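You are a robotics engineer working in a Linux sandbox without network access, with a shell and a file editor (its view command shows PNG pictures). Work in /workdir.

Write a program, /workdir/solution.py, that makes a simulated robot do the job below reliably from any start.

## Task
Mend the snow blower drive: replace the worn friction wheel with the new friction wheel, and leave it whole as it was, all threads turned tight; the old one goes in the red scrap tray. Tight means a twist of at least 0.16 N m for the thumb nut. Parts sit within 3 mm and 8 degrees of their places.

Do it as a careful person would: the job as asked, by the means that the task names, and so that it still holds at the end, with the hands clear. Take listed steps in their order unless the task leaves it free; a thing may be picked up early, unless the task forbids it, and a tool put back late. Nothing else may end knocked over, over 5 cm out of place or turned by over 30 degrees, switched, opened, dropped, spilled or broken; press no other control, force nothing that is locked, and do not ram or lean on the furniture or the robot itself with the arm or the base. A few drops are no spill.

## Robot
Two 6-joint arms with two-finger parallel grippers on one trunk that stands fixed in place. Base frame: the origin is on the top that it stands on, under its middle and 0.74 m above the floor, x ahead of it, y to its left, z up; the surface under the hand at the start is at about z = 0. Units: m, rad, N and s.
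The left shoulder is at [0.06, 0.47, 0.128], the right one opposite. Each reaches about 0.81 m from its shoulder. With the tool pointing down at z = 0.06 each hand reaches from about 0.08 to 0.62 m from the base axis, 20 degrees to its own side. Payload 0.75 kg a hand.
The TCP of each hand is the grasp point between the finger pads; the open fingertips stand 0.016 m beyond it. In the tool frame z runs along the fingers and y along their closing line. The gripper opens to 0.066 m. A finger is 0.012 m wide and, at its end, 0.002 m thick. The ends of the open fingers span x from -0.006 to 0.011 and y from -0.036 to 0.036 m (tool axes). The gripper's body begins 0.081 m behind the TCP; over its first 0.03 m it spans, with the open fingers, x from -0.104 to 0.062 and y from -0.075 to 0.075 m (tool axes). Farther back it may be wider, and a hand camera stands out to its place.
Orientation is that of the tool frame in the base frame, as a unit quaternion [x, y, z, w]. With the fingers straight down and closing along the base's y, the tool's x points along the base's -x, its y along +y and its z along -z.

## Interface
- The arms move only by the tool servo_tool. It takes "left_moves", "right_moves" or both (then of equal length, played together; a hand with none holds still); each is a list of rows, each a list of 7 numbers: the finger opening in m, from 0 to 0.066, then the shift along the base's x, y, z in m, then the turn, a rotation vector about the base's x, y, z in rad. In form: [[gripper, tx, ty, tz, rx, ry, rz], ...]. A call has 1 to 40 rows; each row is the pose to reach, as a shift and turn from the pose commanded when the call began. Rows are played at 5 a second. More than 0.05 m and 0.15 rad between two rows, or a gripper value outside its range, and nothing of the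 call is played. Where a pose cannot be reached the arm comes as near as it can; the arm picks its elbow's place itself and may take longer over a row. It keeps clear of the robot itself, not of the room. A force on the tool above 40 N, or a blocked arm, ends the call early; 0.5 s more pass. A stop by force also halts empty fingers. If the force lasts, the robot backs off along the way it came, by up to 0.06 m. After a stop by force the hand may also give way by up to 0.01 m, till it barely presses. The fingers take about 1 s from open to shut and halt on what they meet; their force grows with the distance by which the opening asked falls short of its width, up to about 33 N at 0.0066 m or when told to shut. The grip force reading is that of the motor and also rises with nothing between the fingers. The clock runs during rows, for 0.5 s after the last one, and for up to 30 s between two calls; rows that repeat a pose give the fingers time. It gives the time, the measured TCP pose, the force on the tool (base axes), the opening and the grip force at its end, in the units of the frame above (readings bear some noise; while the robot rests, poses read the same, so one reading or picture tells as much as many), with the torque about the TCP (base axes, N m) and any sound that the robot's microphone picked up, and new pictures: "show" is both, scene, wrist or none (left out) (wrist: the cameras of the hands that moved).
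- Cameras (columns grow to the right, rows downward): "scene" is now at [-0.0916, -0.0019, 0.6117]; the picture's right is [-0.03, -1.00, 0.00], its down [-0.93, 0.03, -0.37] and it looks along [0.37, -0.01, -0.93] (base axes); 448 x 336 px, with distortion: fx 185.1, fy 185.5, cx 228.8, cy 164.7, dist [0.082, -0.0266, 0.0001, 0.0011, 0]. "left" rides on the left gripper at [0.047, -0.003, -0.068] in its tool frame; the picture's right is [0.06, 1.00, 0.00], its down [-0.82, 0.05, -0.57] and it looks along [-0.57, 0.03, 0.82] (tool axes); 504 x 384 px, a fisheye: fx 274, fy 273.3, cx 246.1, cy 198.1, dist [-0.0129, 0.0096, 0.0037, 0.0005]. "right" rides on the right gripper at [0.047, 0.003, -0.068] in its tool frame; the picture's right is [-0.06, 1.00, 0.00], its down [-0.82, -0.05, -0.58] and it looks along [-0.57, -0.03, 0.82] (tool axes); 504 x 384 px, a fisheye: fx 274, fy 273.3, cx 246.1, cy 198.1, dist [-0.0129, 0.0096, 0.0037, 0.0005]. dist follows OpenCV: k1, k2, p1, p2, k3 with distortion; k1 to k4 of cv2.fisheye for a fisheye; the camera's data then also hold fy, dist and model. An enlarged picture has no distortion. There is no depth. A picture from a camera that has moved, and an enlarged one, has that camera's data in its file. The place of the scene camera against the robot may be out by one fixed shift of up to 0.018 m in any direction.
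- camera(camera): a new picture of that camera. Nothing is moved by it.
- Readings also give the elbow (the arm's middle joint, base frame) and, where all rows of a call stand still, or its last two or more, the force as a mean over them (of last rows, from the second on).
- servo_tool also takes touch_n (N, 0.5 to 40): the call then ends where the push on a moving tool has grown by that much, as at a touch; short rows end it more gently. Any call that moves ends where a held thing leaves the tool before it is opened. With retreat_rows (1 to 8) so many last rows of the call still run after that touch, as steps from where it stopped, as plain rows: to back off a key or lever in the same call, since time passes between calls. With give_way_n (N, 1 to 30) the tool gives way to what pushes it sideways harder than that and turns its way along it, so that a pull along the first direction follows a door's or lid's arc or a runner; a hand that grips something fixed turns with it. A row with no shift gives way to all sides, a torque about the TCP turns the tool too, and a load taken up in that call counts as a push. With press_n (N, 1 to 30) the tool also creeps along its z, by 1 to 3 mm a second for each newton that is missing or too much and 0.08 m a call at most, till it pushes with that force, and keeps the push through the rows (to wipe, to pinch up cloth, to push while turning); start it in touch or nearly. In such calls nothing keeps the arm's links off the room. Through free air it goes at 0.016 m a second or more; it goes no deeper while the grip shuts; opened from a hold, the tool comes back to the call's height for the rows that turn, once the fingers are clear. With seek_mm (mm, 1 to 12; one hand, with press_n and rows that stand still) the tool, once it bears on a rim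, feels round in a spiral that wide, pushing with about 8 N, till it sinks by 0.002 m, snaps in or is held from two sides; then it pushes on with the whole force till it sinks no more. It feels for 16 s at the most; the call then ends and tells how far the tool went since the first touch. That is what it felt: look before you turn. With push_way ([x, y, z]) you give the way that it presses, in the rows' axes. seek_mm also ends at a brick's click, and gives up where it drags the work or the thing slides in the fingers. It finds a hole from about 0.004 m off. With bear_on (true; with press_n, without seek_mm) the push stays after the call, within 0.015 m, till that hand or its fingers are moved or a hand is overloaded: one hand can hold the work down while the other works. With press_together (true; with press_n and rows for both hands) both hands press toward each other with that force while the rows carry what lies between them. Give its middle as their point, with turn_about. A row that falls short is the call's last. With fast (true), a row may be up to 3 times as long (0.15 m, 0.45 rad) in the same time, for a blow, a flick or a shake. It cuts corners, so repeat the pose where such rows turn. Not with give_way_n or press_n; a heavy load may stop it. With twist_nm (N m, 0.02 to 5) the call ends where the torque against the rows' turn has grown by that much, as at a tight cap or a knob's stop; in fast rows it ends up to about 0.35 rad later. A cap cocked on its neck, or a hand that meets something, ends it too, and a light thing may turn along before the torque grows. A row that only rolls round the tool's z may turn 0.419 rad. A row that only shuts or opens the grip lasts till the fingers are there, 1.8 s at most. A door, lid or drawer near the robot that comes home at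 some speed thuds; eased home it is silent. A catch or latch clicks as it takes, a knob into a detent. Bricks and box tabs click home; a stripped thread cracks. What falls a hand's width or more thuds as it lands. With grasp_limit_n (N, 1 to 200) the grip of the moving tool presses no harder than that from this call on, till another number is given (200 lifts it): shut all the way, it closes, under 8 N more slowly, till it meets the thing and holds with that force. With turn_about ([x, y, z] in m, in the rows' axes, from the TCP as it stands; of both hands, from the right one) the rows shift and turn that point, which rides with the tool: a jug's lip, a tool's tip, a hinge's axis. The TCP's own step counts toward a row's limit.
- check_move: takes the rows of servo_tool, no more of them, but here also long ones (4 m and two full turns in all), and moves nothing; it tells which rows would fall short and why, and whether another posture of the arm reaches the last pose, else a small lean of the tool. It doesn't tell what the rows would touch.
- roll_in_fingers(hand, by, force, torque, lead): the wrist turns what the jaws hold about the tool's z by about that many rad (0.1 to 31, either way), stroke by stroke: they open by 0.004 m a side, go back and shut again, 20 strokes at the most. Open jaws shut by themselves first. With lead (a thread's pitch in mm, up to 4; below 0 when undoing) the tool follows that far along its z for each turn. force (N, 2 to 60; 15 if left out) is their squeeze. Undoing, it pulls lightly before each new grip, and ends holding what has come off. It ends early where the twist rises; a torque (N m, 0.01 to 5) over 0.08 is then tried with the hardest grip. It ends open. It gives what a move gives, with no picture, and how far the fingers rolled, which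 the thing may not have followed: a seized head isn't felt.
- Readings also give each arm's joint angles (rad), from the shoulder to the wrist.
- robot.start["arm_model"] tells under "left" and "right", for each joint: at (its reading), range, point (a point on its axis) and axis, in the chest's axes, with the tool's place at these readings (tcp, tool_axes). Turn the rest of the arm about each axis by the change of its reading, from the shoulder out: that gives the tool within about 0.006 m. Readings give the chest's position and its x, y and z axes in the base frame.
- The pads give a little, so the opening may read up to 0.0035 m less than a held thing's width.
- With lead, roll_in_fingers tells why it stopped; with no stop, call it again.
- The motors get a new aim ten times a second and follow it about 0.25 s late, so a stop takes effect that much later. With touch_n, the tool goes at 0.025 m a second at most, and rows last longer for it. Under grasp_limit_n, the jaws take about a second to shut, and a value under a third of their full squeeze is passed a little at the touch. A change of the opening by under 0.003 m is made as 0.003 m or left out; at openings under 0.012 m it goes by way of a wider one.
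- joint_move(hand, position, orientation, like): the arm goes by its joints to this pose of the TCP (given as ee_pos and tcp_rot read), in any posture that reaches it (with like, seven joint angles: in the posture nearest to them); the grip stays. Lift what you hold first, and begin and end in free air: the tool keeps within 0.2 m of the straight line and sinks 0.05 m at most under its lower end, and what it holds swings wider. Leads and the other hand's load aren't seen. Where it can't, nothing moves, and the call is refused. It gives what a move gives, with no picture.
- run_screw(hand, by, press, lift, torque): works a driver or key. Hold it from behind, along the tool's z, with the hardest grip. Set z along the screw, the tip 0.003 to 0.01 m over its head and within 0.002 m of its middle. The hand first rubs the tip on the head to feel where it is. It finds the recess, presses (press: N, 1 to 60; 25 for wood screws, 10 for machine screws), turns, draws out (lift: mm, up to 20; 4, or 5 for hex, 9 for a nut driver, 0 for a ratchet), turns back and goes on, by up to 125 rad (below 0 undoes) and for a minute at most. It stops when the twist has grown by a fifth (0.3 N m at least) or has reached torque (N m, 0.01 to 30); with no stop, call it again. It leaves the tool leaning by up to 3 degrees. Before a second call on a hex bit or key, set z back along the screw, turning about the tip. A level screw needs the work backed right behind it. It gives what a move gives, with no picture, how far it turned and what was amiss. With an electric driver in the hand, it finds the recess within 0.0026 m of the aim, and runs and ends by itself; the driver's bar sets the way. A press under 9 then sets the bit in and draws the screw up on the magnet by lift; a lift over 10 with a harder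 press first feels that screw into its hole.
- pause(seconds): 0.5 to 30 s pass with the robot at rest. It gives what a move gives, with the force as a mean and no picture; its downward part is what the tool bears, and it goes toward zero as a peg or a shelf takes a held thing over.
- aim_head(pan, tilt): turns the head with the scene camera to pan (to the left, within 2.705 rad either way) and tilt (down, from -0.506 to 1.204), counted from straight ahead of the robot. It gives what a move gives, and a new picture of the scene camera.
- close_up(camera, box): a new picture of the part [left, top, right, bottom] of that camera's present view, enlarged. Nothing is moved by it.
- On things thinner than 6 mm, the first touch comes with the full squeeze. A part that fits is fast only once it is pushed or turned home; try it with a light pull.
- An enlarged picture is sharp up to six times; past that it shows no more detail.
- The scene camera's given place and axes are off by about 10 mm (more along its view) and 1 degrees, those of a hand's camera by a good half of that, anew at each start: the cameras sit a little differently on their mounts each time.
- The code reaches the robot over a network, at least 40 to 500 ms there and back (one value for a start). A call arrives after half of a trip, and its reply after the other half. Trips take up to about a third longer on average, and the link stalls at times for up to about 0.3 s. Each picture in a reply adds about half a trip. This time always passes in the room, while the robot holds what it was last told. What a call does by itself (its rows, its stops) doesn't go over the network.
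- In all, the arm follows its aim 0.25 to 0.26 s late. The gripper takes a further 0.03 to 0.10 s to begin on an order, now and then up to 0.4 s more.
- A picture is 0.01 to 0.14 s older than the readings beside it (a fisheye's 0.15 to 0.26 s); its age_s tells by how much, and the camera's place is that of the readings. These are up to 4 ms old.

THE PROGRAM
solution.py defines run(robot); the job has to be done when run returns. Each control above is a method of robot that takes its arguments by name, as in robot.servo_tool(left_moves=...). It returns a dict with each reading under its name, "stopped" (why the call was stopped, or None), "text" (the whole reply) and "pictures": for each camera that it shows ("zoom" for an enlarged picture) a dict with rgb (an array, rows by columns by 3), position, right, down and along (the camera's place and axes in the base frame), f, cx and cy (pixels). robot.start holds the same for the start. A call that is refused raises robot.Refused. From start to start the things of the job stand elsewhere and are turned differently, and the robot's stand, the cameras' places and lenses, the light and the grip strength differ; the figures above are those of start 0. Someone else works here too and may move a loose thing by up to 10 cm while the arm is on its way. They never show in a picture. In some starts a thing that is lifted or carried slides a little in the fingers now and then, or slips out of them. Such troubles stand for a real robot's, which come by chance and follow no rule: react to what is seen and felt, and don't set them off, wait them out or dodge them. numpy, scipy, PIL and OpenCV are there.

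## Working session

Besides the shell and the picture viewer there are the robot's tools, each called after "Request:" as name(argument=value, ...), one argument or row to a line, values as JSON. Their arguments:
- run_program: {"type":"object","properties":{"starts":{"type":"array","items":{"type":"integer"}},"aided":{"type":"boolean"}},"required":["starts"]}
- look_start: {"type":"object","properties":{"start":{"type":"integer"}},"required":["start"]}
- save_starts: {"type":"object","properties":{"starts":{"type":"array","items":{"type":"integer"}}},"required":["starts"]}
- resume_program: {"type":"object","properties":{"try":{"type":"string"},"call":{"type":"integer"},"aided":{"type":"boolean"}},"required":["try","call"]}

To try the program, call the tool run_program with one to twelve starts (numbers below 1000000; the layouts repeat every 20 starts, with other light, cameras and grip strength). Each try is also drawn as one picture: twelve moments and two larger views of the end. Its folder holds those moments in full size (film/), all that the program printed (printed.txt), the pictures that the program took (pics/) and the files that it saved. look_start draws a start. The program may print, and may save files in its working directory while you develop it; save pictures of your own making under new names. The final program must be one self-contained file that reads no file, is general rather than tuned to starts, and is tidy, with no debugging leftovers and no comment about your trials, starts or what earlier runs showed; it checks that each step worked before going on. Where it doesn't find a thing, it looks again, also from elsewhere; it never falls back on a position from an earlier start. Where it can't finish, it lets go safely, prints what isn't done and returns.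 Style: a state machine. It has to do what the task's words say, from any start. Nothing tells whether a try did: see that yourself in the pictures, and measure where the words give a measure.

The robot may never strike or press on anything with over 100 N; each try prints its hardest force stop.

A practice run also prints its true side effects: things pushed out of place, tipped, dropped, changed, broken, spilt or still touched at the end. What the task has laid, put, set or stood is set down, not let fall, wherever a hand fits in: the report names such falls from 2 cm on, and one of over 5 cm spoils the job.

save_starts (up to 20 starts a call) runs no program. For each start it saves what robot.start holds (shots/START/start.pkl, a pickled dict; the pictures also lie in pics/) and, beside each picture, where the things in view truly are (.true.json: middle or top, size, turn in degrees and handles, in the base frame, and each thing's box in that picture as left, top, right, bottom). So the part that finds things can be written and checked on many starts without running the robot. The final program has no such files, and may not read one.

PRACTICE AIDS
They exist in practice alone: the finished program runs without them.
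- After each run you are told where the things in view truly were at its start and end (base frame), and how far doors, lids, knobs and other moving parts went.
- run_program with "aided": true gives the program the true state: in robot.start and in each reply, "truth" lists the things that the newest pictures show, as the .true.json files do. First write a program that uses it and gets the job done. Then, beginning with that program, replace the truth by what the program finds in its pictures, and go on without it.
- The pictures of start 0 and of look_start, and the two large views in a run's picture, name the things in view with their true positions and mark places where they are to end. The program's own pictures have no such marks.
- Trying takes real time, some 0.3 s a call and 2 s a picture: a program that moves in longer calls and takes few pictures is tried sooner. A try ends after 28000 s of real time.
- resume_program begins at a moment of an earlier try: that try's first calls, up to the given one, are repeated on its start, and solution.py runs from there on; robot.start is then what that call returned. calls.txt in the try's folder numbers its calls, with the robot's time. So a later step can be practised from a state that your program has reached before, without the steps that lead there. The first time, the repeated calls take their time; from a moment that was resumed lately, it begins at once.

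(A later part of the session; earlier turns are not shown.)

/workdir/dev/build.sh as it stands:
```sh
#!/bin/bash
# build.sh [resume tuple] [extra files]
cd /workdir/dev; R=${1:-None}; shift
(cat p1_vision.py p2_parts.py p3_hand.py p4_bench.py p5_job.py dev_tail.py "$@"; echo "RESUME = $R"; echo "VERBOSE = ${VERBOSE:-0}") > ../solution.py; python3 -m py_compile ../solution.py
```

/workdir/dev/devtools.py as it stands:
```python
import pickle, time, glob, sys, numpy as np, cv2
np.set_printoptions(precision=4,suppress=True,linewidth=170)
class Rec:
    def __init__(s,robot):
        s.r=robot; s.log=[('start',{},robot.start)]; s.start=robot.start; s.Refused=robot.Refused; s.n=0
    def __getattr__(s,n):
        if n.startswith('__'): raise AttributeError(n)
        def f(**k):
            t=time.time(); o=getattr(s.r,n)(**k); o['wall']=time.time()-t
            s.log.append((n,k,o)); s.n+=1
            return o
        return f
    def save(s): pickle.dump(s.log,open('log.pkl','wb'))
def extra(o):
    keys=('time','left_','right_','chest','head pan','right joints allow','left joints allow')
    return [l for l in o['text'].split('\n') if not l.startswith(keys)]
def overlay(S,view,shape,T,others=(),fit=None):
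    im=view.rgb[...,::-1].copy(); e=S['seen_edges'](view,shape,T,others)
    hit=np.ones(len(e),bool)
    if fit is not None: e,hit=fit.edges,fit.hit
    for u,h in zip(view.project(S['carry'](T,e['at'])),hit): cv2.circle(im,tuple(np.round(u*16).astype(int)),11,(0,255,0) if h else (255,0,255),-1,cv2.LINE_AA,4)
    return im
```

```bash
cd /workdir/dev; cat p4_bench.py
```

```text
# ---------------------------------------------------------------- the table, as the scene camera shows it

CELL = 0.005
GRID = np.stack(np.meshgrid(np.arange(-0.1, 0.7, CELL), np.arange(-0.75, 0.75, CELL), [0.0]), -1)[:, :, 0]


def cell(point):
    index = np.round((point[:2] - GRID[0, 0, :2]) / CELL).astype(int)[::-1]
    return tuple(np.clip(index, 0, np.array(GRID.shape[:2]) - 1))


def distance_to(mask):
    return cv2.distanceTransform((~mask).astype(np.uint8), cv2.DIST_L2, 5) * CELL


def clutter(view):
    """Which cells of the table show anything but a plain surface."""
    image = np.log(cv2.GaussianBlur(view.rgb.astype(np.float32), (0, 0), 0.8) + 20)
    slope = np.hypot(cv2.Sobel(image, -1, 1, 0), cv2.Sobel(image, -1, 0, 1)).max(-1) / 8
    uv = view.project(GRID).astype(np.float32)
    return cv2.remap(slope, uv[..., 0], uv[..., 1], cv2.INTER_LINEAR, borderValue=1) > 0.035


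def covered(view, at, radius, height):
    """Which cells of the table an upright cylinder hides."""
    eye = view.place[:3, 3]
    return np.any([norm((GRID + (eye - GRID) * z / eye[2] - at)[..., :2]) < radius
                   for z in np.linspace(0, height, 6)], axis=0)


def level(T, z):
    return flat((T[0, 3], T[1, 3], z), yaw_of(T))


def around(step):
    """Level offsets to try, each with no turn: none, then two rings."""
    rings = [(radius, a) for radius, count in ((1, 6), (2, 9)) for a in np.arange(count) * 2 * np.pi / count]
    return [(step * radius * np.array([np.cos(a), np.sin(a), 0]), 0.0) for radius, a in [(0, 0)] + rings]


# ---------------------------------------------------------------- what is known of the things

CLEAR = 0.135
STROKE = 50 * DEG
PITCH, THREAD = 1.25 * MM, 7.5 * MM
# Room round a parked part, from ample to scant: to low things, to tall things and to the limit of the arm's reach.
MARGINS = ((0.035, 0.125, 0.04), (0.03, 0.1, 0.025), (0.025, 0.08, 0.01))


class Part:
    """`state` is fitted, held, lying, lost or scrapped. Lengths are given in mm: `width` is where the fingers
    take it, `grip` the height of their pads on it, `seat` its place on the drive."""

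    def __init__(self, name, shape, tag, radius, width, grip, seat):
        self.name, self.shape, self.tag = name, shape, tag
        self.radius, self.width, self.grip = radius * MM, width * MM, grip * MM
        self.seat = np.array(seat) * MM
        self.opening = min(OPEN, self.width + 0.018)
        self.holes = 'hole' in shape.edges['tag']
        self.least = 0.55 if shape is PLATE else 0.7
        self.state, self.pose, self.grasp = 'fitted', None, None
        self.raised, self.tight, self.seen = 0.0, False, False

    def tool(self, place, heading, lean=0.0):
        """The tool pose that holds the part where it stands at `place`."""
        return pads_at(place[:3, 3] + self.grip * UP, pointing_down(heading, lean))


class Bench:
    """Where the things are, how to find them and how a hand gets to them."""

    def __init__(self, robot):
        self.link = Link(robot)
        self.hands = [Hand(self.link, side) for side in ('right', 'left')]
        self.bearing = Part('bearing', BEARING, 'bearing', 20, 39, 7, (0, 0, 105))
        self.nuts = [Part('thumb nut', NUT, 'nut', 14, 25.4, 26, (*at, 56)) for at in STUDS]
        self.plate = Part('clamp plate', PLATE, 'plate', 62, 51.5, 11.5, (0, 0, 53))
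        self.worn = Part('worn wheel', WORN, 'worn', 76, 39.2, 16, (0, 0, 50))
        self.new = Part('new wheel', NEW, 'new', 76, 39.2, 16, (0, 0, 50))
        self.new.state = 'lying'
        self.parts = [self.bearing, *self.nuts, self.plate, self.worn, self.new]
        self.scene_shift = np.zeros(3)
        self.drive = self.tray = self.room = None
        self.busy = None

    # the drive

    def seat(self, part):
        return self.drive @ flat(part.seat + part.raised * UP)

    def drive_shape(self):
        shape = SHAFT
        if self.worn.state != 'fitted' and self.new.state != 'fitted':
            shape = shape + FLANGE
        hidden = ('hole', 'worn', 'new', 'hub') if self.plate.state == 'fitted' else ('hole',)
        clamped = PLATE_ON_WORN if self.worn.state == 'fitted' else PLATE_ON_NEW
        for part in self.parts:
            if part.state == 'fitted':
                own = clamped if part is self.plate else part.shape.without(*hidden)
                shape = shape + own.shifted(*(part.seat + part.raised * UP) / MM)
        return shape

    def sight_drive(self, hand, view=None):
        """Learns the hand's error from how its camera sees the drive."""
        view = view or hand.look()
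        others = [(hand.held.shape, view.tool @ hand.held.grasp)] if hand.held else []
        for slack in (0.005, 0.012):
            fit = Fit(view, self.drive_shape(), self.drive, slack * np.array([0.6, 0.6, 0.6, 3, 3, 3]),
                      pose(None, view.tool[:3, 3]), slack, others)
            note('drive', hand, view, fit)
            if fit.share() > 0.7:
                break
        if fit.share() < 0.55:
            raise Trouble('the drive does not look as it should')
        hand.correct(view, fit.pose, self.drive)
        hand.remember()
        return fit

    def meet_drive(self, hand):
        """A hand's first look at the drive, whose place only the scene camera has given so far."""
        view, shape = self.look_at(hand, self.drive[:3, 3] + 0.09 * UP, 0.1), self.drive_shape()
        found = search(view, shape, self.drive, 0.06, 0.003, np.arange(-10, 11, 5) * DEG)
        fit = max((Fit(view, shape, T, [0.01, 0.01, 0.01, 0.05, 0.05, 0.08], slack=0.01) for _, T in found),
                  key=Fit.share)
        note('meet', hand, view, fit)
        if fit.share() < 0.55 or fit.share('nut') < 0.5:
            raise Trouble('the hand camera does not find the drive')
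        if not any(other.known_errors for other in self.hands):
            self.scene_shift = (fit.pose @ flat(0.15 * UP) - self.drive)[:3, 3] * (1, 1, 0)
            self.drive = moved(self.drive, self.scene_shift)
        hand.correct(view, fit.pose, self.drive)
        hand.remember()

    def level_on(self, hand, view, seen, z):
        """Learns the hand's tilt and height from a thing that stands level at z; gives the thing's pose."""
        tilt, tcp = turn(np.cross(seen[:3, 2], UP)), view.tool[:3, 3]
        place = level(pose(tilt, tcp - tilt @ tcp) @ seen, z)
        hand.correct(view, seen, place)
        return place

    # the scene camera

    def scene(self):
        view = View(self.link.call('camera', camera='scene')['pictures']['scene'])
        view.place = moved(view.place, self.scene_shift)
        return view

    def scan(self, shape, step, yaws, least, what):
        """Finds a thing anywhere on the table; turns the head if it is not seen."""
        for pan in (0.0, -0.6, 0.6):
            if abs(self.link.last['head pan, tilt'][0] - pan) > 0.1:
                self.link.call('aim_head', pan=pan, tilt=1.2)
            view = self.scene()
            score, T = search(view, shape, flat((0.25, pan / 2, 0)), 0.45, step, yaws, 1)[0]
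            note('scan', what, score, T)
            if score > least:
                return level(Fit(view, shape, T, [0.01, 0.01, 1e-4, 1e-4, 1e-4, 0.1], slack=0.008).pose, 0)
        raise Trouble(f'the {what} is not to be seen')

    def scan_tray(self):
        self.tray = self.scan(TRAY, 0.01, np.arange(0, 90, 10) * DEG, 0.6, 'scrap tray')

    def map_room(self):
        """How far each cell of the table is from its edge or any thing, and from things that may be tall."""
        view = self.scene()
        marks = clutter(view) & ~covered(view, self.new.pose[:3, 3], 0.1, 0.02)
        known = covered(view, self.tray[:3, 3], 0.145, 0.025) | covered(view, self.drive[:3, 3], 0.095, 0.1)
        dense = cv2.blur((marks & ~known).astype(np.float32), (9, 9)) > 0.35
        dense = distance_to(distance_to(dense) > 0.04) > 0.04
        _, patches = cv2.connectedComponents((distance_to(marks) > 0.012).astype(np.uint8))
        table = patches == np.argmax(np.bincount(patches[(patches > 0) & (norm(GRID - self.drive[:3, 3]) < 0.3)]))
        ahead = [patches[cell(hand.shoulder * (1, 1.04, 1) + (x, 0, 0))] for hand in self.hands for x in (0.2, 0.26)]
        table |= np.isin(patches, ahead) & (patches > 0)
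        self.room = distance_to(~table) + 0.012, distance_to(dense)

    def free_spot(self, hand, part, margins=MARGINS):
        """The free place nearest to the drive at which a hand can put a part down, if there is one."""
        low, tall = self.room
        away = norm(GRID - self.drive[:3, 3])
        for to_low, to_tall, to_limit in margins:
            free = (low > part.radius + to_low) & (tall > to_tall) & (away > max(0.17, part.radius + 0.13))
            for other in self.parts:
                if other.state == 'lying' and other is not part:
                    free &= norm((GRID - other.pose[:3, 3])[..., :2]) > part.radius + other.radius + to_low + 0.005
            for point in GRID[free][np.argsort(away[free])]:
                tool = part.tool(flat(point), 0)
                if hand.spare(tool, moved(tool, CLEAR * UP)) > to_limit:
                    return [flat(point)]
        return []

    # getting about

    def use(self, hand):
        """Makes way for a hand."""
        if self.busy not in (None, hand):
            self.rest(self.busy)
        self.busy = hand

    def rest(self, hand):
        hand.rise(0.17)
        hand.move(pose(pointing_down(0), hand.shoulder * (1, 1, 0) + (0.22, 0, 0.29)))

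    def travel(self, hand, target, near=0.004):
        """Goes to a tool pose, or as near to its tilt as the arm reaches, by way of a safe height."""
        self.use(hand)
        safe = CLEAR + (max(0.016, norm(hand.held.grasp[:3, 3])) if hand.held else 0.016)
        way = difference(target, hand.tool)
        far = norm(way[:2]) > 0.03 or norm(way[3:]) > 0.3
        if far:
            hand.rise(safe)
            hand.recall(target)
            if target[2, 3] < safe - 0.01:
                hand.go(hand.eased(moved(target, UP * (safe - target[2, 3]))), near=0.02)
        hand.go(hand.eased(target), near)

    def look_at(self, hand, point, distance, heading=None):
        """A picture taken with the fingers pointing at a point from a distance above it."""
        tool = pose(None, point + distance * UP)
        tool[:3, :3] = pointing_down(hand.azimuth(tool) if heading is None else heading)
        hand.opening = OPEN
        self.travel(hand, hand.eased(tool @ pose(None, (0.2 * distance, 0, 0)), about=point), near=0.01)
        return hand.look()

    def crowding(self, tool):
        """How near the gripper's long side comes to things that may be tall, from 0 to 1."""
        gap = min(self.room[1][cell(carry(tool, (-0.104, y, -0.08)))] for y in (-0.07, 0.07))
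        return max(0, 1 - gap / 0.06)

    def effort(self, hand, part, place, heading, lean):
        """How awkward it is for a hand to hold a part at a place in this way; infinite if it cannot."""
        tool, offset = part.tool(place, heading, lean), (place - self.drive)[:2, 3]
        on_drive = norm(offset) < 0.08
        if on_drive and part in self.nuts and abs(wrap(heading - np.arctan2(*offset[::-1]), np.pi)) > STROKE:
            return np.inf
        if on_drive and part.holes and abs(wrap(heading - yaw_of(place), THIRD)) > 30 * DEG:
            return np.inf
        spare = hand.spare(tool, moved(tool, UP * (CLEAR - place[2, 3] if on_drive else 0.04)))
        return np.inf if spare < 0 else abs(hand.roll(tool)) + 60 * max(0, 0.03 - spare) + 4 * self.crowding(tool)

    def plan(self, part, start, ends, hands=None):
        """Picks the hand and the least lean that take a part from its place to one of `ends(hand)`.
        Gives the hand, the end and its tool poses at both."""
        headings = np.arange(-180, 180, 10) * DEG
        choices = [(hand, end) for hand in hands or self.hands for end in ends(hand)]
        for size in np.arange(0, 36, 3) * DEG:
            options = []
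            for (hand, end), lean in ((choice, lean) for choice in choices for lean in {size, -size}):
                locked = part.holes and end[2, 3] > 0.03
                later = headings + (yaw_of(end) - yaw_of(start)) * locked
                first, second = (np.array([self.effort(hand, part, place, heading, lean) for heading in choice])
                                 for place, choice in ((start, headings), (end, later)))
                a, b = [np.argmin(first + second)] * 2 if locked else (np.argmin(first), np.argmin(second))
                if np.isfinite(first[a] + second[b]):
                    options.append((first[a] + second[b] + 4 * norm((end - start)[:2, 3]), hand, end,
                                    part.tool(start, headings[a], lean), part.tool(end, later[b], lean)))
            if options:
                note('plan', part, size, min(options, key=lambda option: option[0]))
                return min(options, key=lambda option: option[0])[1:]
        raise Trouble(f'no hand can move the {part.name}')

    # loose parts

    def spot(self, hand, part, view):
        """The fit of a part that stands at or near its last place in a hand's picture, if it is there."""
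        shape, tilt = part.shape.without('hole'), 0.03 if part.radius > 0.05 else 0.008
        spread = [0.006, 0.006, 0.003, tilt, tilt, 0.02]
        others = [other.pose for other in self.parts if other.state == 'lying' and other is not part]
        hiding = [(hand.held.shape, view.tool @ hand.held.grasp)] if hand.held else []
        fits = [Fit(view, shape, part.pose, spread, others=hiding)]
        if fits[0].share() < 0.75:
            fits += [Fit(view, shape, T, spread, others=hiding)
                     for _, T in search(view, shape, part.pose, 0.13, part.radius / 20 + 0.002, count=5)]
        fits = [fit for fit in fits if all(norm((fit.pose - T)[:2, 3]) > 0.02 for T in others)]
        fit = max(fits, key=lambda fit: fit.share() - norm((fit.pose - part.pose)[:2, 3]), default=None)
        note('see', hand, view, fit, part)
        if fit is None or fit.share() < part.least:
            return None
        if part.holes:
            fit = Fit(view, part.shape, turn_to_holes(view, part.shape, fit.pose), spread, slack=0.002, others=hiding)
            note('holes', hand, view, fit, part)
        return fit

    def see(self, hand, part, view=None):
        """Finds a loose part with a hand's camera and takes the hand's tilt from it; gives whether it did."""
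        view = view or hand.look()
        fit = self.spot(hand, part, view)
        if fit:
            part.pose = self.level_on(hand, view, fit.pose, part.pose[2, 3])
        return fit is not None

    def see_on_drive(self, hand, part):
        """Whether a lost part has dropped back over the shaft or its stud; takes in how high it sits."""
        view = self.look_at(hand, self.drive[:3, 3] + 0.07 * UP, 0.11)
        shape, seat = part.shape.without('hole'), self.drive @ flat(part.seat)
        heights = (0, THREAD) if part in self.nuts else (0, 0.01, 0.02)
        fit = max((Fit(view, shape, moved(seat, z * UP), [0.002, 0.002, 0.004, 0.03, 0.03, 0.01],
                       others=[(self.drive_shape(), self.drive)]) for z in heights), key=Fit.share)
        note('see', hand, view, fit, part)
        shift = (fit.pose - seat)[:3, 3]
        if fit.share() < part.least or norm(shift[:2]) > 0.005:
            return False
        part.state, part.raised = 'fitted', THREAD if part in self.nuts else shift[2] * (shift[2] > 0.005)
        return True

    def locate(self, part):
        """Looks for a lost part at its last place, then round about."""
        last = part.pose[:3, 3] * (1, 1, 0)
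        if norm(last - self.drive[:3, 3]) < 0.08 and self.see_on_drive(self.busy, part):
            return
        for offset, _ in around(0.14)[:7]:
            point = last + offset
            hand = min(self.hands, key=lambda hand: norm(hand.shoulder - point))
            if self.room[1][cell(point)] < 0.1 and norm(offset):
                continue
            part.pose = flat(point)
            if self.see(hand, part, self.look_at(hand, point + 0.03 * UP, 0.14)):
                part.state = 'lying'
                return
        part.pose = flat(last)
        raise Trouble(f'the {part.name} is not to be found')

    def see_tray(self, hand):
        for _ in range(2):
            view = self.look_at(hand, self.tray[:3, 3], 0.17)
            found = search(view, TRAY, self.tray, 0.12, 0.006, np.arange(-20, 21, 5) * DEG)
            fit = max((Fit(view, TRAY, T, [0.01, 0.01, 0.004, 0.03, 0.03, 0.08]) for _, T in found), key=Fit.share)
            note('tray', hand, view, fit)
            if fit.share() > 0.6:
                self.tray = self.level_on(hand, view, fit.pose, 0)
                hand.remember()
                return
            self.rest(hand)
            self.scan_tray()
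        raise Trouble('the hand camera does not find the scrap tray')

    def see_held(self, hand):
        """Measures how the part lies in the fingers; gives the picture."""
        part, view = hand.held, hand.look()
        if part.holes and not part.seen:
            part.grasp = inverse(view.tool) @ turn_to_holes(view, part.shape, view.tool @ part.grasp)
        for slack in (0.003, 0.009):
            fit = Fit(view, part.shape, view.tool @ part.grasp, slack * np.array([0.6, 0.2, 0.5, 4, 12, 6]),
                      view.tool @ pose(None, PAD), slack)
            note('held', hand, view, fit, part)
            if fit.share() > 0.7:
                break
        if fit.share() < 0.45:
            raise Trouble(f'the {part.name} does not lie in the fingers as it should')
        part.grasp = inverse(view.tool) @ fit.pose
        return view
```

```bash
cd /workdir/dev; cat p5_job.py; cat dev_tail.py
```

```text
# ---------------------------------------------------------------- handling the parts

NUT_OPEN, ASTRIDE_SHAFT = 0.035, 0.026
TIGHT = 0.4
TRAY_FLOOR, STUD_TOP, HUB_TOP, SHAFT_TOP, BEARING_TOP = 0.004, 0.07, 0.074, 0.1195, 0.012


class Fitter(Bench):
    """Takes parts off the drive and puts them on."""

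    def close_in(self, hand, tool):
        """Brings the open fingers down to a tool pose on the drive, looking on the way."""
        for height in (CLEAR + 0.02, max(tool[2, 3] + 0.022, 0.112)):
            self.travel(hand, moved(tool, UP * (height - tool[2, 3])))
            self.sight_drive(hand)
        hand.approach(tool)

    def clasp(self, hand, part, place):
        """Shuts the fingers on a part that stands at `place`."""
        hand.grip(0.0)
        note('clasp', hand, part)
        if abs(hand.width - part.width) > 0.004:
            hand.grip(part.opening)
            raise Trouble(f'the fingers did not close on the {part.name}')
        hand.hold(part, place)

    def release(self, hand, state, opening=None):
        """Takes the push off the part that was set down, and lets go of it."""
        part = hand.held
        hand.shift(0.002 * UP)
        hand.held, part.state = None, state
        hand.grip(opening or part.opening)
        note('release', hand, part)

    def lift_off(self, part, hand, tool):
        """Draws a part up off the shaft."""
        hand.opening = part.opening
        self.close_in(hand, tool)
        self.clasp(hand, part, self.seat(part))
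        part.raised, part.seen = 0.0, False
        for height in (hand.underside + 0.025, CLEAR):
            hand.rise(hand.height + height - hand.underside, step=0.006)
        self.see_held(hand)

    def set_down(self, hand, place, heading):
        """Lowers the held part until it stands at a place, and lets go; gives False if the place is taken."""
        part = hand.held
        self.travel(hand, moved(hand.putting(place, heading), 0.05 * UP))
        view = self.see_held(hand)
        for other in self.parts:
            if other.state == 'lying' and norm((other.pose - place)[:2, 3]) < 0.13 + part.radius + other.radius:
                fit = self.spot(hand, other, view)
                if fit and norm((fit.pose - other.pose)[:2, 3]) > 0.02:
                    other.pose, other.seen = level(fit.pose, other.pose[2, 3]), False
                    if norm((other.pose - place)[:2, 3]) < part.radius + other.radius + 0.03:
                        return False
        target = hand.putting(place, heading)
        hand.go(hand.eased(moved(target, 0.035 * UP)))
        hand.approach(moved(target, 0.016 * UP))
        if not hand.lower(moved(target, -0.02 * UP)) or hand.height > target[2, 3] + 0.014:
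            raise Trouble(f'the {part.name} does not come to stand where it should')
        hand.error[2] -= hand.underside - place[2, 3]
        hand.remember()
        part.pose = level(hand.tool @ part.grasp, place[2, 3])
        self.release(hand, 'lying')
        hand.rise(hand.height + 0.05)
        if not self.see(hand, part):
            part.state = 'lost'
            raise Trouble(f'the {part.name} does not stand where it was put')
        return True

    def park(self, hand):
        """Puts the held part down at a free place on the table."""
        part = hand.held
        for _ in range(3):
            for place in self.free_spot(hand, part):
                headings = heading_of(hand.tool) + np.arange(-180, 180, 10) * DEG
                tools = [hand.putting(place, heading) for heading in headings]
                best = np.argmin([abs(hand.roll(tool)) + 100 * max(0, 0.02 - hand.spare(tool))
                                  + 4 * self.crowding(tool) for tool in tools])
                if self.set_down(hand, place, headings[best]):
                    return
        raise Trouble(f'there is no room for the {part.name}')

    def fetch(self, part, ends, hands=None):
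        """Picks a part up from the table so that it can be brought to one of `ends(hand)`.
        Gives the hand, the end and the tool's heading there."""
        for _ in range(6):
            planned = part.pose
            hand, end, tool, goal = self.plan(part, planned, ends, hands)
            above = moved(goal, UP * (CLEAR - end[2, 3]))
            if part.holes and part.seen and end[2, 3] > 0.03 and not hand.knows(above):
                hand.opening = OPEN
                self.travel(hand, above)
                self.sight_drive(hand)
            hand.opening = OPEN
            self.travel(hand, moved(tool, 0.06 * UP))
            if not self.see(hand, part):
                part.state = 'lost'
                raise Trouble(f'the {part.name} is not where it was')
            change, first, part.seen = difference(part.pose, planned), not part.seen, True
            if norm(change[:2]) < 0.015 and not (part.holes and (first or abs(wrap(change[5], THIRD)) > 8 * DEG)):
                break
        else:
            raise Trouble(f'the {part.name} does not stay in its place')
        hand.opening = part.opening
        for height in (0.025, 0.0):
            aimed = part.pose
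            target = pads_at(aimed[:3, 3] + (part.grip + height) * UP, tool[:3, :3])
            hand.go(target) if height else hand.approach(target)
            if height and (not self.see(hand, part) or norm((part.pose - aimed)[:2, 3]) > 0.008):
                raise Trouble(f'the {part.name} has moved')
        self.clasp(hand, part, part.pose)
        hand.rise(hand.height + 0.03)
        self.see_held(hand)
        return hand, end, heading_of(goal)

    def take(self, part, ends, hands=None):
        """Takes a part from the table or the drive; gives the same as `fetch`."""
        if part.state == 'lying':
            return self.fetch(part, ends, hands)
        hand, end, tool, goal = self.plan(part, self.seat(part), ends, hands)
        self.lift_off(part, hand, tool)
        return hand, end, heading_of(goal)

    def hover(self, hand, place, heading, height):
        """The tool pose that has the held part upright over a place, with its underside at a height."""
        return hand.putting(moved(place, UP * (height - place[2, 3])), heading, THIRD if hand.held.holes else None)

    def take_aim(self, hand):
        """A look at the held part and, unless that hides it, at the drive."""
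        view = self.see_held(hand)
        if not hand.held.holes:
            self.sight_drive(hand, view)

    def bring_over(self, hand, place, heading):
        self.travel(hand, self.hover(hand, place, heading, CLEAR))
        self.take_aim(hand)

    def feel_in(self, hand, place, heading, rim, floor, tries):
        """Lowers the held part at a place until its underside gets well past the height `rim`, toward `floor`.
        If it bears on the rim, it is lifted and tried at the next offset."""
        for shift, yaw in tries:
            aimed = moved(place, shift) @ flat((0, 0, 0), yaw)
            hand.go(self.hover(hand, aimed, heading, rim + 0.02))
            hand.approach(self.hover(hand, aimed, heading, rim + 0.012))
            self.take_aim(hand)
            hand.approach(self.hover(hand, aimed, heading, rim + 0.003))
            target = self.hover(hand, aimed, heading, floor - 0.004)
            hand.lower(target)
            for _ in range(2):
                if hand.underside > floor + 0.003:
                    hand.wobble()
                    hand.lower(target)
            note('feel', hand, rim, floor, shift, yaw)
            if floor - 0.0035 < hand.underside < (rim + floor) / 2 or hand.underside < floor and floor > 0.08:
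                return
            hand.rise(self.hover(hand, aimed, heading, rim + 0.01)[2, 3])
            self.see_held(hand)
        raise Trouble(f'the {hand.held.name} does not go on')

    def mount_disc(self, part):
        """Brings a wheel or the plate down over the shaft and the studs."""
        seats = [self.drive @ flat(part.seat, k * THIRD) for k in range(3)]
        hand, seat, heading = self.take(part, lambda hand: seats)
        self.bring_over(hand, seat, heading)
        if part is self.new:
            self.feel_in(hand, seat, heading, SHAFT_TOP, 0.088, around(0.002))
        yaws = np.array([0, 0, 1, -1, 2, -2, 3, -3]) * 1.2 * DEG
        rim = STUD_TOP if part is self.new else HUB_TOP
        self.feel_in(hand, seat, heading, rim, seat[2, 3], [(np.zeros(3), yaw) for yaw in yaws])
        self.release(hand, 'fitted')
        hand.rise(CLEAR + 0.02)
        self.sight_drive(hand)

    # thumb nuts

    def stroke(self, hand, nut):
        """The headings between which a hand turns a nut, with its fingers clear of the shaft."""
        seat, options = self.seat(nut), []
        outward = np.arctan2(*(seat - self.drive)[1::-1, 3])
        for middle in (outward, outward + np.pi):
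            tool = nut.tool(seat, middle)
            roll = hand.roll(tool) - hand.error[5]
            low, high = np.clip([roll - STROKE, roll + STROKE], 0.05 - ROLL, ROLL - 0.05) - roll + middle
            crowding = max(self.crowding(nut.tool(seat, heading)) for heading in (low, middle, high))
            options.append((3 * (low - high) + 4 * crowding + 0.5 * np.cos(middle), low, high))
        return min(options)[1:]

    def nut_hand(self, nut):
        def spare(hand):
            tool = nut.tool(self.seat(nut), self.stroke(hand, nut)[0] + 0.5)
            return min(0.015, hand.spare(tool, moved(tool, 0.04 * UP)))
        return max(self.hands, key=spare)

    def straddle(self, hand, nut, start, end):
        """Puts the open fingers round a nut at the heading `start`; gives that tool pose for a seated nut."""
        hand.opening = NUT_OPEN
        tool, other = (hand.eased(nut.tool(self.seat(nut), heading)) for heading in (start, end))
        self.travel(hand, moved(other, UP * (CLEAR + 0.02 - other[2, 3])))
        hand.spin_true(start - end)
        self.close_in(hand, tool)
        return moved(tool, -nut.raised * UP)

    def turn_nut(self, hand, nut, home, angle):
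        """Grips a nut and turns it by one stroke."""
        fix = difference(moved(home, nut.raised * UP), hand.tool) / 2
        fix *= min(1, 0.1 / (norm(fix[3:]) + 1e-9))
        height = hand.height
        hand.spin(angle, [(NUT_OPEN, *fix), (0, *fix)])
        note('stroke', hand, nut, fix, height)
        if abs(hand.width - nut.width) > 0.005:
            hand.grip(NUT_OPEN)
            raise Trouble('the fingers missed the thumb nut')
        nut.raised = np.clip(nut.raised + PITCH * angle / (2 * np.pi), 0, THREAD)

    def tighten(self, hand, nut, home, angle):
        """One slow stroke. Where the nut begins to resist, the wrist goes on in small steps until the twist is
        enough, for a stop on torque turns it back a little. Gives whether the nut is tight."""
        def left():
            return abs(angle) - wrap(heading_of(home) - heading_of(hand.tool))

        self.turn_nut(hand, nut, home, 0.0)
        hand.spin(angle, step=0.1, same_axis=True, twist_nm=0.25)
        note('twist', hand, left())
        for _ in range(20):
            if hand.twist > TIGHT or left() < 8 * DEG:
                break
            hand.spin(-5 * DEG, same_axis=True)
            note('twist', hand, left())
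        nut.raised = max(0, nut.raised - PITCH * (abs(angle) - left()) / (2 * np.pi))
        return hand.twist > TIGHT

    def turn_back(self, hand, home):
        back = wrap(heading_of(home) - heading_of(hand.tool))
        hand.spin(back, [(NUT_OPEN, 0, 0, 0, 0, 0, 0)] * 2, same_axis=True)

    def unscrew(self, nut):
        """Turns a nut off its stud; ends holding it."""
        hand = self.nut_hand(nut)
        low, high = self.stroke(hand, nut)
        home = self.straddle(hand, nut, low, high)
        for _ in range(int(1.5 * THREAD / PITCH * 2 * np.pi / (high - low))):
            self.turn_nut(hand, nut, home, high - low)
            if nut.raised < THREAD:
                self.turn_back(hand, home)
                continue
            hand.hold(nut, self.seat(nut))
            if hand.pull():
                hand.rise(hand.height + 0.015)
                self.see_held(hand)
                return hand
            hand.held, nut.state = None, 'fitted'
            hand.shift(-0.005 * UP)
            self.turn_back(hand, home)
        raise Trouble('the thumb nut does not come off')

    def place_nut(self, nut):
        """Sets a nut on the tip of its stud."""
        nut.raised, nut.tight = THREAD, False
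        hand, seat, heading = self.fetch(nut, lambda hand: [self.seat(nut)])
        self.bring_over(hand, seat, heading)
        self.feel_in(hand, seat, heading, STUD_TOP, seat[2, 3], around(0.0012))
        self.release(hand, 'fitted', NUT_OPEN)

    def screw(self, nut):
        """Runs a nut down and tightens it."""
        hand = self.nut_hand(nut)
        low, high = self.stroke(hand, nut)
        home = moved(self.straddle(hand, nut, high, low), -0.001 * UP)
        for _ in range(int(1.5 * THREAD / PITCH * 2 * np.pi / (high - low))):
            if nut.raised > 0.45 * PITCH:
                self.turn_nut(hand, nut, home, low - high)
            elif self.tighten(hand, nut, home, low - high):
                hand.grip(NUT_OPEN)
                note('twist', hand, 0)
                nut.tight, nut.raised = True, 0.0
                return
            self.turn_back(hand, home)
        raise Trouble('the thumb nut does not become tight')

    # the bearing

    def slip_on(self, part):
        """Sets the bearing on the end of the shaft."""
        hand, seat, heading = self.take(part, lambda hand: [self.drive @ flat(part.seat)])
        self.bring_over(hand, seat, heading)
        self.link.heard = ''
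        self.feel_in(hand, seat, heading, SHAFT_TOP, 0.109, around(0.0015))
        self.release(hand, 'fitted')
        part.raised, part.tight = 0.0, 'snap' in self.link.heard
        hand.rise(CLEAR + 0.02)

    def push_home(self, part):
        """Pushes on the bearing with the fingertips, one each side of the shaft, until it snaps home."""
        hand, _, tool, _ = self.plan(part, self.seat(part), lambda hand: [self.seat(part)])
        tool = moved(tool, carry(self.seat(part), BEARING_TOP * UP) - carry(tool, TIP))
        hand.opening = ASTRIDE_SHAFT
        self.close_in(hand, moved(tool, 0.006 * UP))
        self.link.heard = ''
        if not hand.lower(moved(tool, -0.008 * UP)):
            raise Trouble('the fingertips miss the bearing')
        for force in (20, 26, 30):
            hand.servo([[hand.opening, 0, 0, 0, 0, 0, 0]] * 8, press_n=force)
            note('press', hand)
            if 'snap' in self.link.heard:
                break
        else:
            hand.sink(tool, 0.03, touch_n=38)
            note('press', hand)
        hand.ease_off()
        hand.rise(CLEAR + 0.02)
        part.tight = 'snap' in self.link.heard
        if not part.tight:
            raise Trouble('the bearing does not snap home')


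# ---------------------------------------------------------------- the state machine

class State(Enum):
    SURVEY = 'find the drive, the new wheel and the tray'
    PULL_BEARING = 'pull the bearing off'
    UNDO_NUTS = 'take the thumb nuts off'
    LIFT_PLATE = 'lift the clamp plate off'
    SCRAP_WHEEL = 'put the worn wheel in the scrap tray'
    FIT_WHEEL = 'put the new wheel on'
    FIT_PLATE = 'put the clamp plate on'
    SCREW_NUTS = 'screw the thumb nuts on tight'
    FIT_BEARING = 'put the bearing on'
    PUSH_BEARING = 'push the bearing home'
    INSPECT = 'check the whole'
    RECOVER = 'recover'
    GIVE_UP = 'give up'
    DONE = 'done'


class Job(Fitter):
    """One method for each state; it gives the next one. A step that fails is taken up again after RECOVER."""

    def run(self, state=State.SURVEY):
        self.step, self.failures = state, Counter()
        while state is not State.DONE:
            if state not in (State.RECOVER, State.GIVE_UP):
                self.step = state
            note('state', self, state)
            try:
                state = getattr(self, state.name.lower())()
            except Trouble as trouble:
                print(f'While trying to {state.value}: {trouble}.')
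                note('trouble', self)
                self.failures[self.step] += 1
                state = State.RECOVER if self.failures[self.step] < 3 else State.GIVE_UP

    def survey(self):
        for hand in self.hands:
            self.rest(hand)
            if not hand.calibrate():
                print('no calibration')
        self.drive = self.scan(self.drive_shape(), 0.004, np.arange(0, 120, 15) * DEG, 0.45, 'drive')
        for hand in sorted(self.hands, key=lambda hand: norm(hand.shoulder - self.drive[:3, 3])):
            self.meet_drive(hand)
        self.rest(self.busy)
        self.busy = None
        self.scan_tray()
        self.new.pose = self.scan(NEW, 0.006, [0.0], 0.6, 'new wheel')
        self.map_room()
        return State.PULL_BEARING

    def take_off(self, part):
        if part.state == 'fitted':
            ample = any(self.free_spot(hand, part, MARGINS[:1]) for hand in self.hands)
            self.park(self.take(part, lambda hand: self.free_spot(hand, part, MARGINS[:1] if ample else MARGINS))[0])

    def pull_bearing(self):
        self.take_off(self.bearing)
        return State.UNDO_NUTS

    def undo_nuts(self):
        for nut in self.nuts:
            if nut.state == 'fitted':
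                self.park(self.unscrew(nut))
                return State.UNDO_NUTS
        return State.LIFT_PLATE

    def lift_plate(self):
        self.take_off(self.plate)
        return State.SCRAP_WHEEL

    def scrap_wheel(self):
        def ends(hand):
            return [level(self.tray, TRAY_FLOOR)]

        part = self.worn
        if part.state == 'lying' and norm((part.pose - self.tray)[:2, 3]) < 0.03:
            part.state = 'scrapped'
            return State.FIT_WHEEL
        self.see_tray(self.plan(part, self.seat(part) if part.state == 'fitted' else part.pose, ends)[0])
        hand, end, heading = self.take(part, ends, [self.busy])
        if not self.set_down(hand, end, heading):
            raise Trouble('something lies in the tray')
        return State.SCRAP_WHEEL

    def fit_wheel(self):
        if self.new.state != 'fitted' or self.new.raised:
            self.mount_disc(self.new)
        return State.FIT_PLATE

    def fit_plate(self):
        if self.plate.state != 'fitted' or self.plate.raised:
            self.mount_disc(self.plate)
        return State.SCREW_NUTS

    def screw_nuts(self):
        for nut in self.nuts:
            if nut.state == 'lying':
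                self.place_nut(nut)
                return State.SCREW_NUTS
            if not nut.tight:
                self.screw(nut)
                return State.SCREW_NUTS
        return State.FIT_BEARING

    def fit_bearing(self):
        if self.bearing.state != 'fitted' or self.bearing.raised:
            self.slip_on(self.bearing)
        return State.PUSH_BEARING

    def push_bearing(self):
        if self.bearing.state != 'fitted':
            return State.FIT_BEARING
        if not self.bearing.tight:
            self.push_home(self.bearing)
        return State.INSPECT

    def inspect(self):
        hand = self.busy
        self.sight_drive(hand, self.look_at(hand, self.drive[:3, 3] + 0.09 * UP, 0.07))
        self.rest(hand)
        return State.DONE

    def recover(self):
        hand = self.busy
        if hand:
            hand.grip(hand.opening)
            hand.rise(CLEAR + 0.02)
            if hand.held:
                self.park(hand)
        for part in self.parts:
            if part.state == 'lost':
                self.locate(part)
        return self.step

    def give_up(self):
        print('Not done:', self.step.value)
        return State.DONE


def run(robot):
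    Job(robot).run()


import sys, pickle, glob, traceback, time
sys.path.insert(0, '/workdir/dev')
from devtools import Rec, extra
np.set_printoptions(precision=4, suppress=True, linewidth=200)
U6 = np.array([1e3, 1e3, 1e3, 57.3, 57.3, 57.3])
NOTES = open('notes.txt', 'w')
DEV = dict(seq=[], r=None, base=0, views=[], job=None)
TRUE = {'bearing': 'ball bearing', 'thumb nut': 'thumb nut', 'clamp plate': 'clamp plate', 'worn wheel': 'worn friction wheel', 'new wheel': 'new friction wheel'}
def _truth(name, near=None):
    t = [(x['centre'], x['yaw'], x['tilt']) for x in DEV['job'].link.last.get('truth', []) if x['name'] == TRUE[name]]
    if near is not None and t: t = [min(t, key=lambda x: norm(np.array(x[0][:2]) - near[:2]))]
    return t
def _r(v, k=1): return str(np.round(v, k).tolist()).replace(' ', '')
def _st(h):
    L = h.link.last
    return f"F{_r(h.read('wrist_force'))} T{_r(h.read('torque'),2)} w{h.width*1e3:.1f} {(L['stopped'] or '').replace('stopped in ', '').replace('the force on the tool changed by as much as was asked', 'TOUCH').split(';')[0][:70]} {[l[:90] for l in extra(L) if not l.startswith(('stopped', 'taken'))] or ''}"
def _flat(o):
    if isinstance(o, Part): return ('@part', DEV['job'].parts.index(o))
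    if isinstance(o, Hand): return ('@hand', DEV['job'].hands.index(o))
    if isinstance(o, State): return ('@state', o.name)
    if isinstance(o, View): return ('@view', {k: v for k, v in o.__dict__.items() if k != 'cues'})
    return o
def _dump(job, state):
    d = lambda o, skip: {k: _flat(v) for k, v in o.__dict__.items() if k not in skip}
    return dict(job=d(job, ('link', 'hands', 'parts', 'nuts', 'failures')), hands=[d(h, ('link',)) for h in job.hands], parts=[d(p, ('shape',)) for p in job.parts],
                last={k: v for k, v in job.link.last.items() if k != 'pictures'}, state=state.name)
def _restore(job, st):
    def un(v):
        if isinstance(v, tuple) and len(v) == 2 and isinstance(v[0], str):
            if v[0] == '@view':
                o = View.__new__(View); o.__dict__.update(v[1], cues={}); return o
            return {'@part': job.parts, '@hand': job.hands, '@state': State}[v[0]][v[1]]
        return v
    keep = ('radius', 'width', 'grip', 'opening', 'tag', 'holes', 'least')
    for o, d in [(job, st['job'])] + list(zip(job.hands, st['hands'])) + [(p, {k: v for k, v in d.items() if k not in keep}) for p, d in zip(job.parts, st['parts'])]:
        o.__dict__.update({k: un(v) for k, v in d.items()})
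def note(kind, *a):
    n = DEV['r'].n + DEV['base']; job = DEV['job']; p = lambda *x: print(n, kind, *x, file=NOTES, flush=True)
    if kind == 'state':
        p(f'=== {a[1].name} t={job.link.last["time"]:.0f} wall={time.time()-DEV["t0"]:.0f}'); DEV['seq'].append(f'{n}:{a[1].name[:11]}'); pickle.dump(_dump(job, a[1]), open(f'state_{n}.pkl', 'wb'))
    elif kind == 'trouble':
        p(sys.exc_info()[1])
        print('   ', n, ' < '.join(f'{f.name}:{f.lineno}' for f in traceback.extract_tb(sys.exc_info()[2])[::-1]), _st(job.busy or job.hands[0]))
        p([(x['name'][:9], x['centre'], x['tilt']) for x in job.link.last.get('truth', []) if 'centre' in x and x['name'] in TRUE.values()])
    elif kind in ('drive', 'meet', 'see', 'holes', 'tray', 'held'):
        h, v, f = a[:3]; rec = dict(n=n, kind=kind, view={k: x for k, x in v.__dict__.items() if k not in ('cues', 'rgb')}, png=cv2.imencode('.png', v.rgb)[1], side=h.side,
                                    states=[(q.state, q.raised) for q in job.parts], drive=job.drive, part=job.parts.index(a[3]) if len(a) > 3 else None)
        if f is not None:
            rec.update(pose=f.pose, edges=f.edges, hit=f.hit, guess=f.place(np.zeros(6)))
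            tags = ' '.join(f'{t}:{f.share(t):.2f}' for t in sorted(set(f.edges['tag'])) if t)
            more = ''
            if kind == 'held':
                G = inverse(v.tool) @ f.pose; more = f"pad{_r((carry(G, a[3].grip*UP)-PAD)*1e3)} axis{_r(G[:2,2]*57.3)}"
            if kind in ('see', 'holes'): more = f"at{_r(f.pose[:3,3]*1e3)} yaw{yaw_of(f.pose)/DEG:.1f} {_truth(a[3].name, f.pose[:3,3])}"
            if kind in ('drive', 'meet'): more = f"err{_r(h.error*U6)} z{h.height*1e3:.0f} hd{heading_of(h.tool)/DEG:.0f}"
            p(h.side[0], f'{f.share():.2f}', tags, 'x' + _r(f.x * U6), more)
        else: p('none')
        DEV['views'].append(rec)
    elif kind == 'go':
        m = difference(a[1], a[0].tool) * U6
        if a[2] >= 4 or VERBOSE: p(a[0].side[0], _r(a[1][:3, 3] * 1e3, 0), 'tries', a[2] + 1, 'miss', _r(m), _st(a[0]))
    elif kind == 'lower' or kind == 'approach':
        if VERBOSE or kind == 'lower': p(_r(a[0].miss(a[1])[:2] * -1e3), _r(difference(a[0].tool, a[1])[2:] * U6[2:]), 'u%.1f' % (a[0].underside * 1e3) if a[0].held else '', _st(a[0]))
    elif kind == 'pull': p('%.1f' % ((a[0].height - a[1]) * 1e3), _st(a[0]), _truth('thumb nut', a[0].tool[:3, 3]))
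    elif kind == 'twist': p('%.2f left %.0f' % (a[0].twist, a[1] / DEG), _st(a[0]), _truth('thumb nut', a[0].tool[:3, 3]))
    elif kind == 'sag': p(_r(a[1] * 57.3), _r(a[0].sag * 57.3))
    elif kind == 'scan': p(a[0], round(a[1], 2), _r(a[2][:2, 3], 3))
    elif kind == 'plan':
        c, h, end, t0, t1 = a[2]; p(a[0].name, h.side, f'lean {a[1]/DEG:.0f} cost {c:.1f} hd {heading_of(t0)/DEG:.0f}->{heading_of(t1)/DEG:.0f} end', _r(end[:3, 3], 3))
    elif kind in ('clasp', 'release'): p(a[1].name, _r(a[0].tool[:3, 3] * 1e3), _st(a[0]), _truth(a[1].name, a[0].tool[:3, 3]))
    elif kind == 'feel': p('underside %.1f rim %.1f floor %.1f' % (a[0].underside * 1e3, a[1] * 1e3, a[2] * 1e3), _r(a[3][:2] * 1e3), round(a[4] / DEG, 1), _truth(a[0].held.name, a[0].tool[:3, 3]))
    elif kind == 'stroke': p('%.2f' % (a[1].raised * 1e3), 'miss', _r(a[2] * 2 * U6), 'dz %.1f hd %.0f' % ((a[0].height - a[3]) * 1e3, heading_of(a[0].tool) / DEG), _st(a[0]), _truth('thumb nut', a[0].tool[:3, 3]))
    elif kind == 'press': p('z%.1f' % (a[0].height * 1e3), _st(a[0]), _truth('bearing'))
    else: p(*[_r(x, 4) if isinstance(x, np.ndarray) else x for x in a])
def run(robot):
    r = DEV['r'] = Rec(robot); DEV['t0'] = time.time(); st = None
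    if RESUME:
        st = pickle.load(open(f'/workdir/runs/{RESUME[0]:03d}_start{RESUME[1]}/state_{RESUME[2]}.pkl', 'rb')); DEV['base'] = RESUME[2]
        r.start = {**st['last'], **r.start}
    job = DEV['job'] = Job(r)
    try:
        if st: _restore(job, st)
        if 'experiment' in globals(): experiment(job)
        elif st: job.resume_state = None; job.run(State[st['state']]) if st['state'] not in ('RECOVER', 'GIVE_UP') else _go_on(job)
        else: job.run()
    finally:
        for _, _, o in r.log:
            if o is not r.log[0][2] and 'scene' not in o.get('pictures', {}): o['pictures'] = {}
        print(*DEV['seq'], 'wall %.0f' % (time.time() - DEV['t0'])); r.save(); pickle.dump(DEV['views'], open('views.pkl', 'wb'))
def _go_on(job):
    job.failures = Counter(); job.run(job.recover())
```

```bash
cd /workdir/dev; VERBOSE=0 ./build.sh None; cat devtools.py; cat lib.py; cat sv.py; cat x7.py
```

```text
import pickle, time, glob, sys, numpy as np, cv2
np.set_printoptions(precision=4,suppress=True,linewidth=170)
class Rec:
    def __init__(s,robot):
        s.r=robot; s.log=[('start',{},robot.start)]; s.start=robot.start; s.Refused=robot.Refused; s.n=0
    def __getattr__(s,n):
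        if n.startswith('__'): raise AttributeError(n)
        def f(**k):
            t=time.time(); o=getattr(s.r,n)(**k); o['wall']=time.time()-t
            s.log.append((n,k,o)); s.n+=1
            return o
        return f
    def save(s): pickle.dump(s.log,open('log.pkl','wb'))
def extra(o):
    keys=('time','left_','right_','chest','head pan','right joints allow','left joints allow')
    return [l for l in o['text'].split('\n') if not l.startswith(keys)]
def overlay(S,view,shape,T,others=(),fit=None):
    im=view.rgb[...,::-1].copy(); e=S['seen_edges'](view,shape,T,others)
    hit=np.ones(len(e),bool)
    if fit is not None: e,hit=fit.edges,fit.hit
    for u,h in zip(view.project(S['carry'](T,e['at'])),hit): cv2.circle(im,tuple(np.round(u*16).astype(int)),11,(0,255,0) if h else (255,0,255),-1,cv2.LINE_AA,4)
    return im
import sys,pickle,json,glob,time; sys.path.insert(0,'/workdir'); sys.path.insert(0,'/workdir/dev')
from mos import mosaic
def note(*a): pass
for _f in ('p1_vision.py','p2_parts.py','p3_hand.py','p4_bench.py','p5_job.py'): exec(compile(open('/workdir/dev/'+_f).read(),_f,'exec'))
np.set_printoptions(precision=4,suppress=True,linewidth=170)
def folder(run,start="*"): return glob.glob(f'/workdir/runs/{run:03d}_start{start}')[0]
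def load(run,start="*"): return pickle.load(open(folder(run,start)+'/log.pkl','rb'))
def views(run,start="*"):
    V=pickle.load(open(folder(run,start)+'/views.pkl','rb'))
    for r in V:
        v=View.__new__(View); v.__dict__.update(r['view'],cues={},rgb=cv2.imdecode(r['png'],1)); r['v']=v
    return V
def shot(k):
    s=pickle.load(open(f'/workdir/shots/{k}/start.pkl','rb')); T={}
    for t in json.load(open(f'/workdir/shots/{k}/pics/000_scene.true.json'))['things']: T[t['name']]=t
    return s,T
def dots(view,e,hit,T,im=None):
    im=view.rgb[...,::-1].copy() if im is None else im
    for u,h in zip(view.project(carry(T,e['at'])),hit): cv2.circle(im,tuple(np.round(np.clip(u,-999,999)*16).astype(int)),10,(0,255,0) if h else (255,0,255),-1,cv2.LINE_AA,4)
    return im
def draw(view,fit=None,shape=None,T=None,im=None):
    if fit is not None: return dots(view,fit.edges,fit.hit,fit.pose,im)
    e=seen_edges(view,shape,T); return dots(view,e,np.ones(len(e),bool),T,im)
def label(im,t): cv2.putText(im,str(t),(3,12),0,0.45,(0,255,255),1); return im
def save(ims,cols,scale=1): cv2.imwrite('/workdir/pics/m.png',mosaic(ims,cols,scale))
U6=np.array([1e3,1e3,1e3,57.3,57.3,57.3])
class Fake:
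    Refused=Exception
    def __init__(s,st): s.start=st
_J=[]
def shape_of(r):
    if not _J: _J.append(Job(Fake(shot(0)[0])))
    j=_J[0]
    for q,(s,ra) in zip(j.parts,r['states']): q.state,q.raised=s,ra
    if r['kind'] in('drive','meet'): return j.drive_shape()
    if r['kind']=='tray': return TRAY
    s=j.parts[r['part']].shape
    return s.without('hole') if r['kind']=='see' else s
# sv.py cols scale run:start:n[,n...] ...   overlays of the fits
from lib import *
import os
if os.path.exists('/workdir/pics/m.png'): os.remove('/workdir/pics/m.png')
ims=[]
for a in sys.argv[3:]:
    run,st,ns=a.split(':'); V=views(int(run),st)
    for n in ns.split(','):
        raw=n.endswith('r'); n=n.rstrip('r')
        sel=[V[int(n)]] if n.startswith('-') else [r for r in V if r['n']==int(n)]
        for r in sel[-1:] if raw else sel:
            im=dots(r['v'],r['edges'],r['hit'],r['pose']) if 'pose' in r and not raw else r['v'].rgb[...,::-1].copy()
            ims.append(label(im,f"{st} {r['n']} {r['kind']}"))
save(ims,int(sys.argv[1]),float(sys.argv[2]))

def experiment(job):
    rng = np.random.default_rng(SEED)
    for part in job.nuts + [job.bearing]:
        part.raised = THREAD if part in job.nuts else 0
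        hand, seat, heading = job.fetch(part, lambda hand: [job.seat(part)])
        off = rng.normal(0, 0.002, 3) * (1, 1, 0); h = rng.uniform(0.08, 0.135) if part in job.nuts else rng.uniform(0.125, 0.14)
        job.travel(hand, job.hover(hand, moved(seat, off), heading, CLEAR)); hand.go(job.hover(hand, moved(seat, off), heading, h))
        hand.held, part.state = None, 'lost'; hand.link.heard = ''
        hand.grip(0.05, 6); hand.rise(0.17); hand.link.call('pause', seconds=3)
        v = job.look_at(hand, job.drive[:3, 3] + 0.05 * UP, 0.14)
        note('see', hand, v, None, part)
        note('X', part.name, _r(off * 1e3), round(h, 3), hand.link.heard, _truth(part.name))
```

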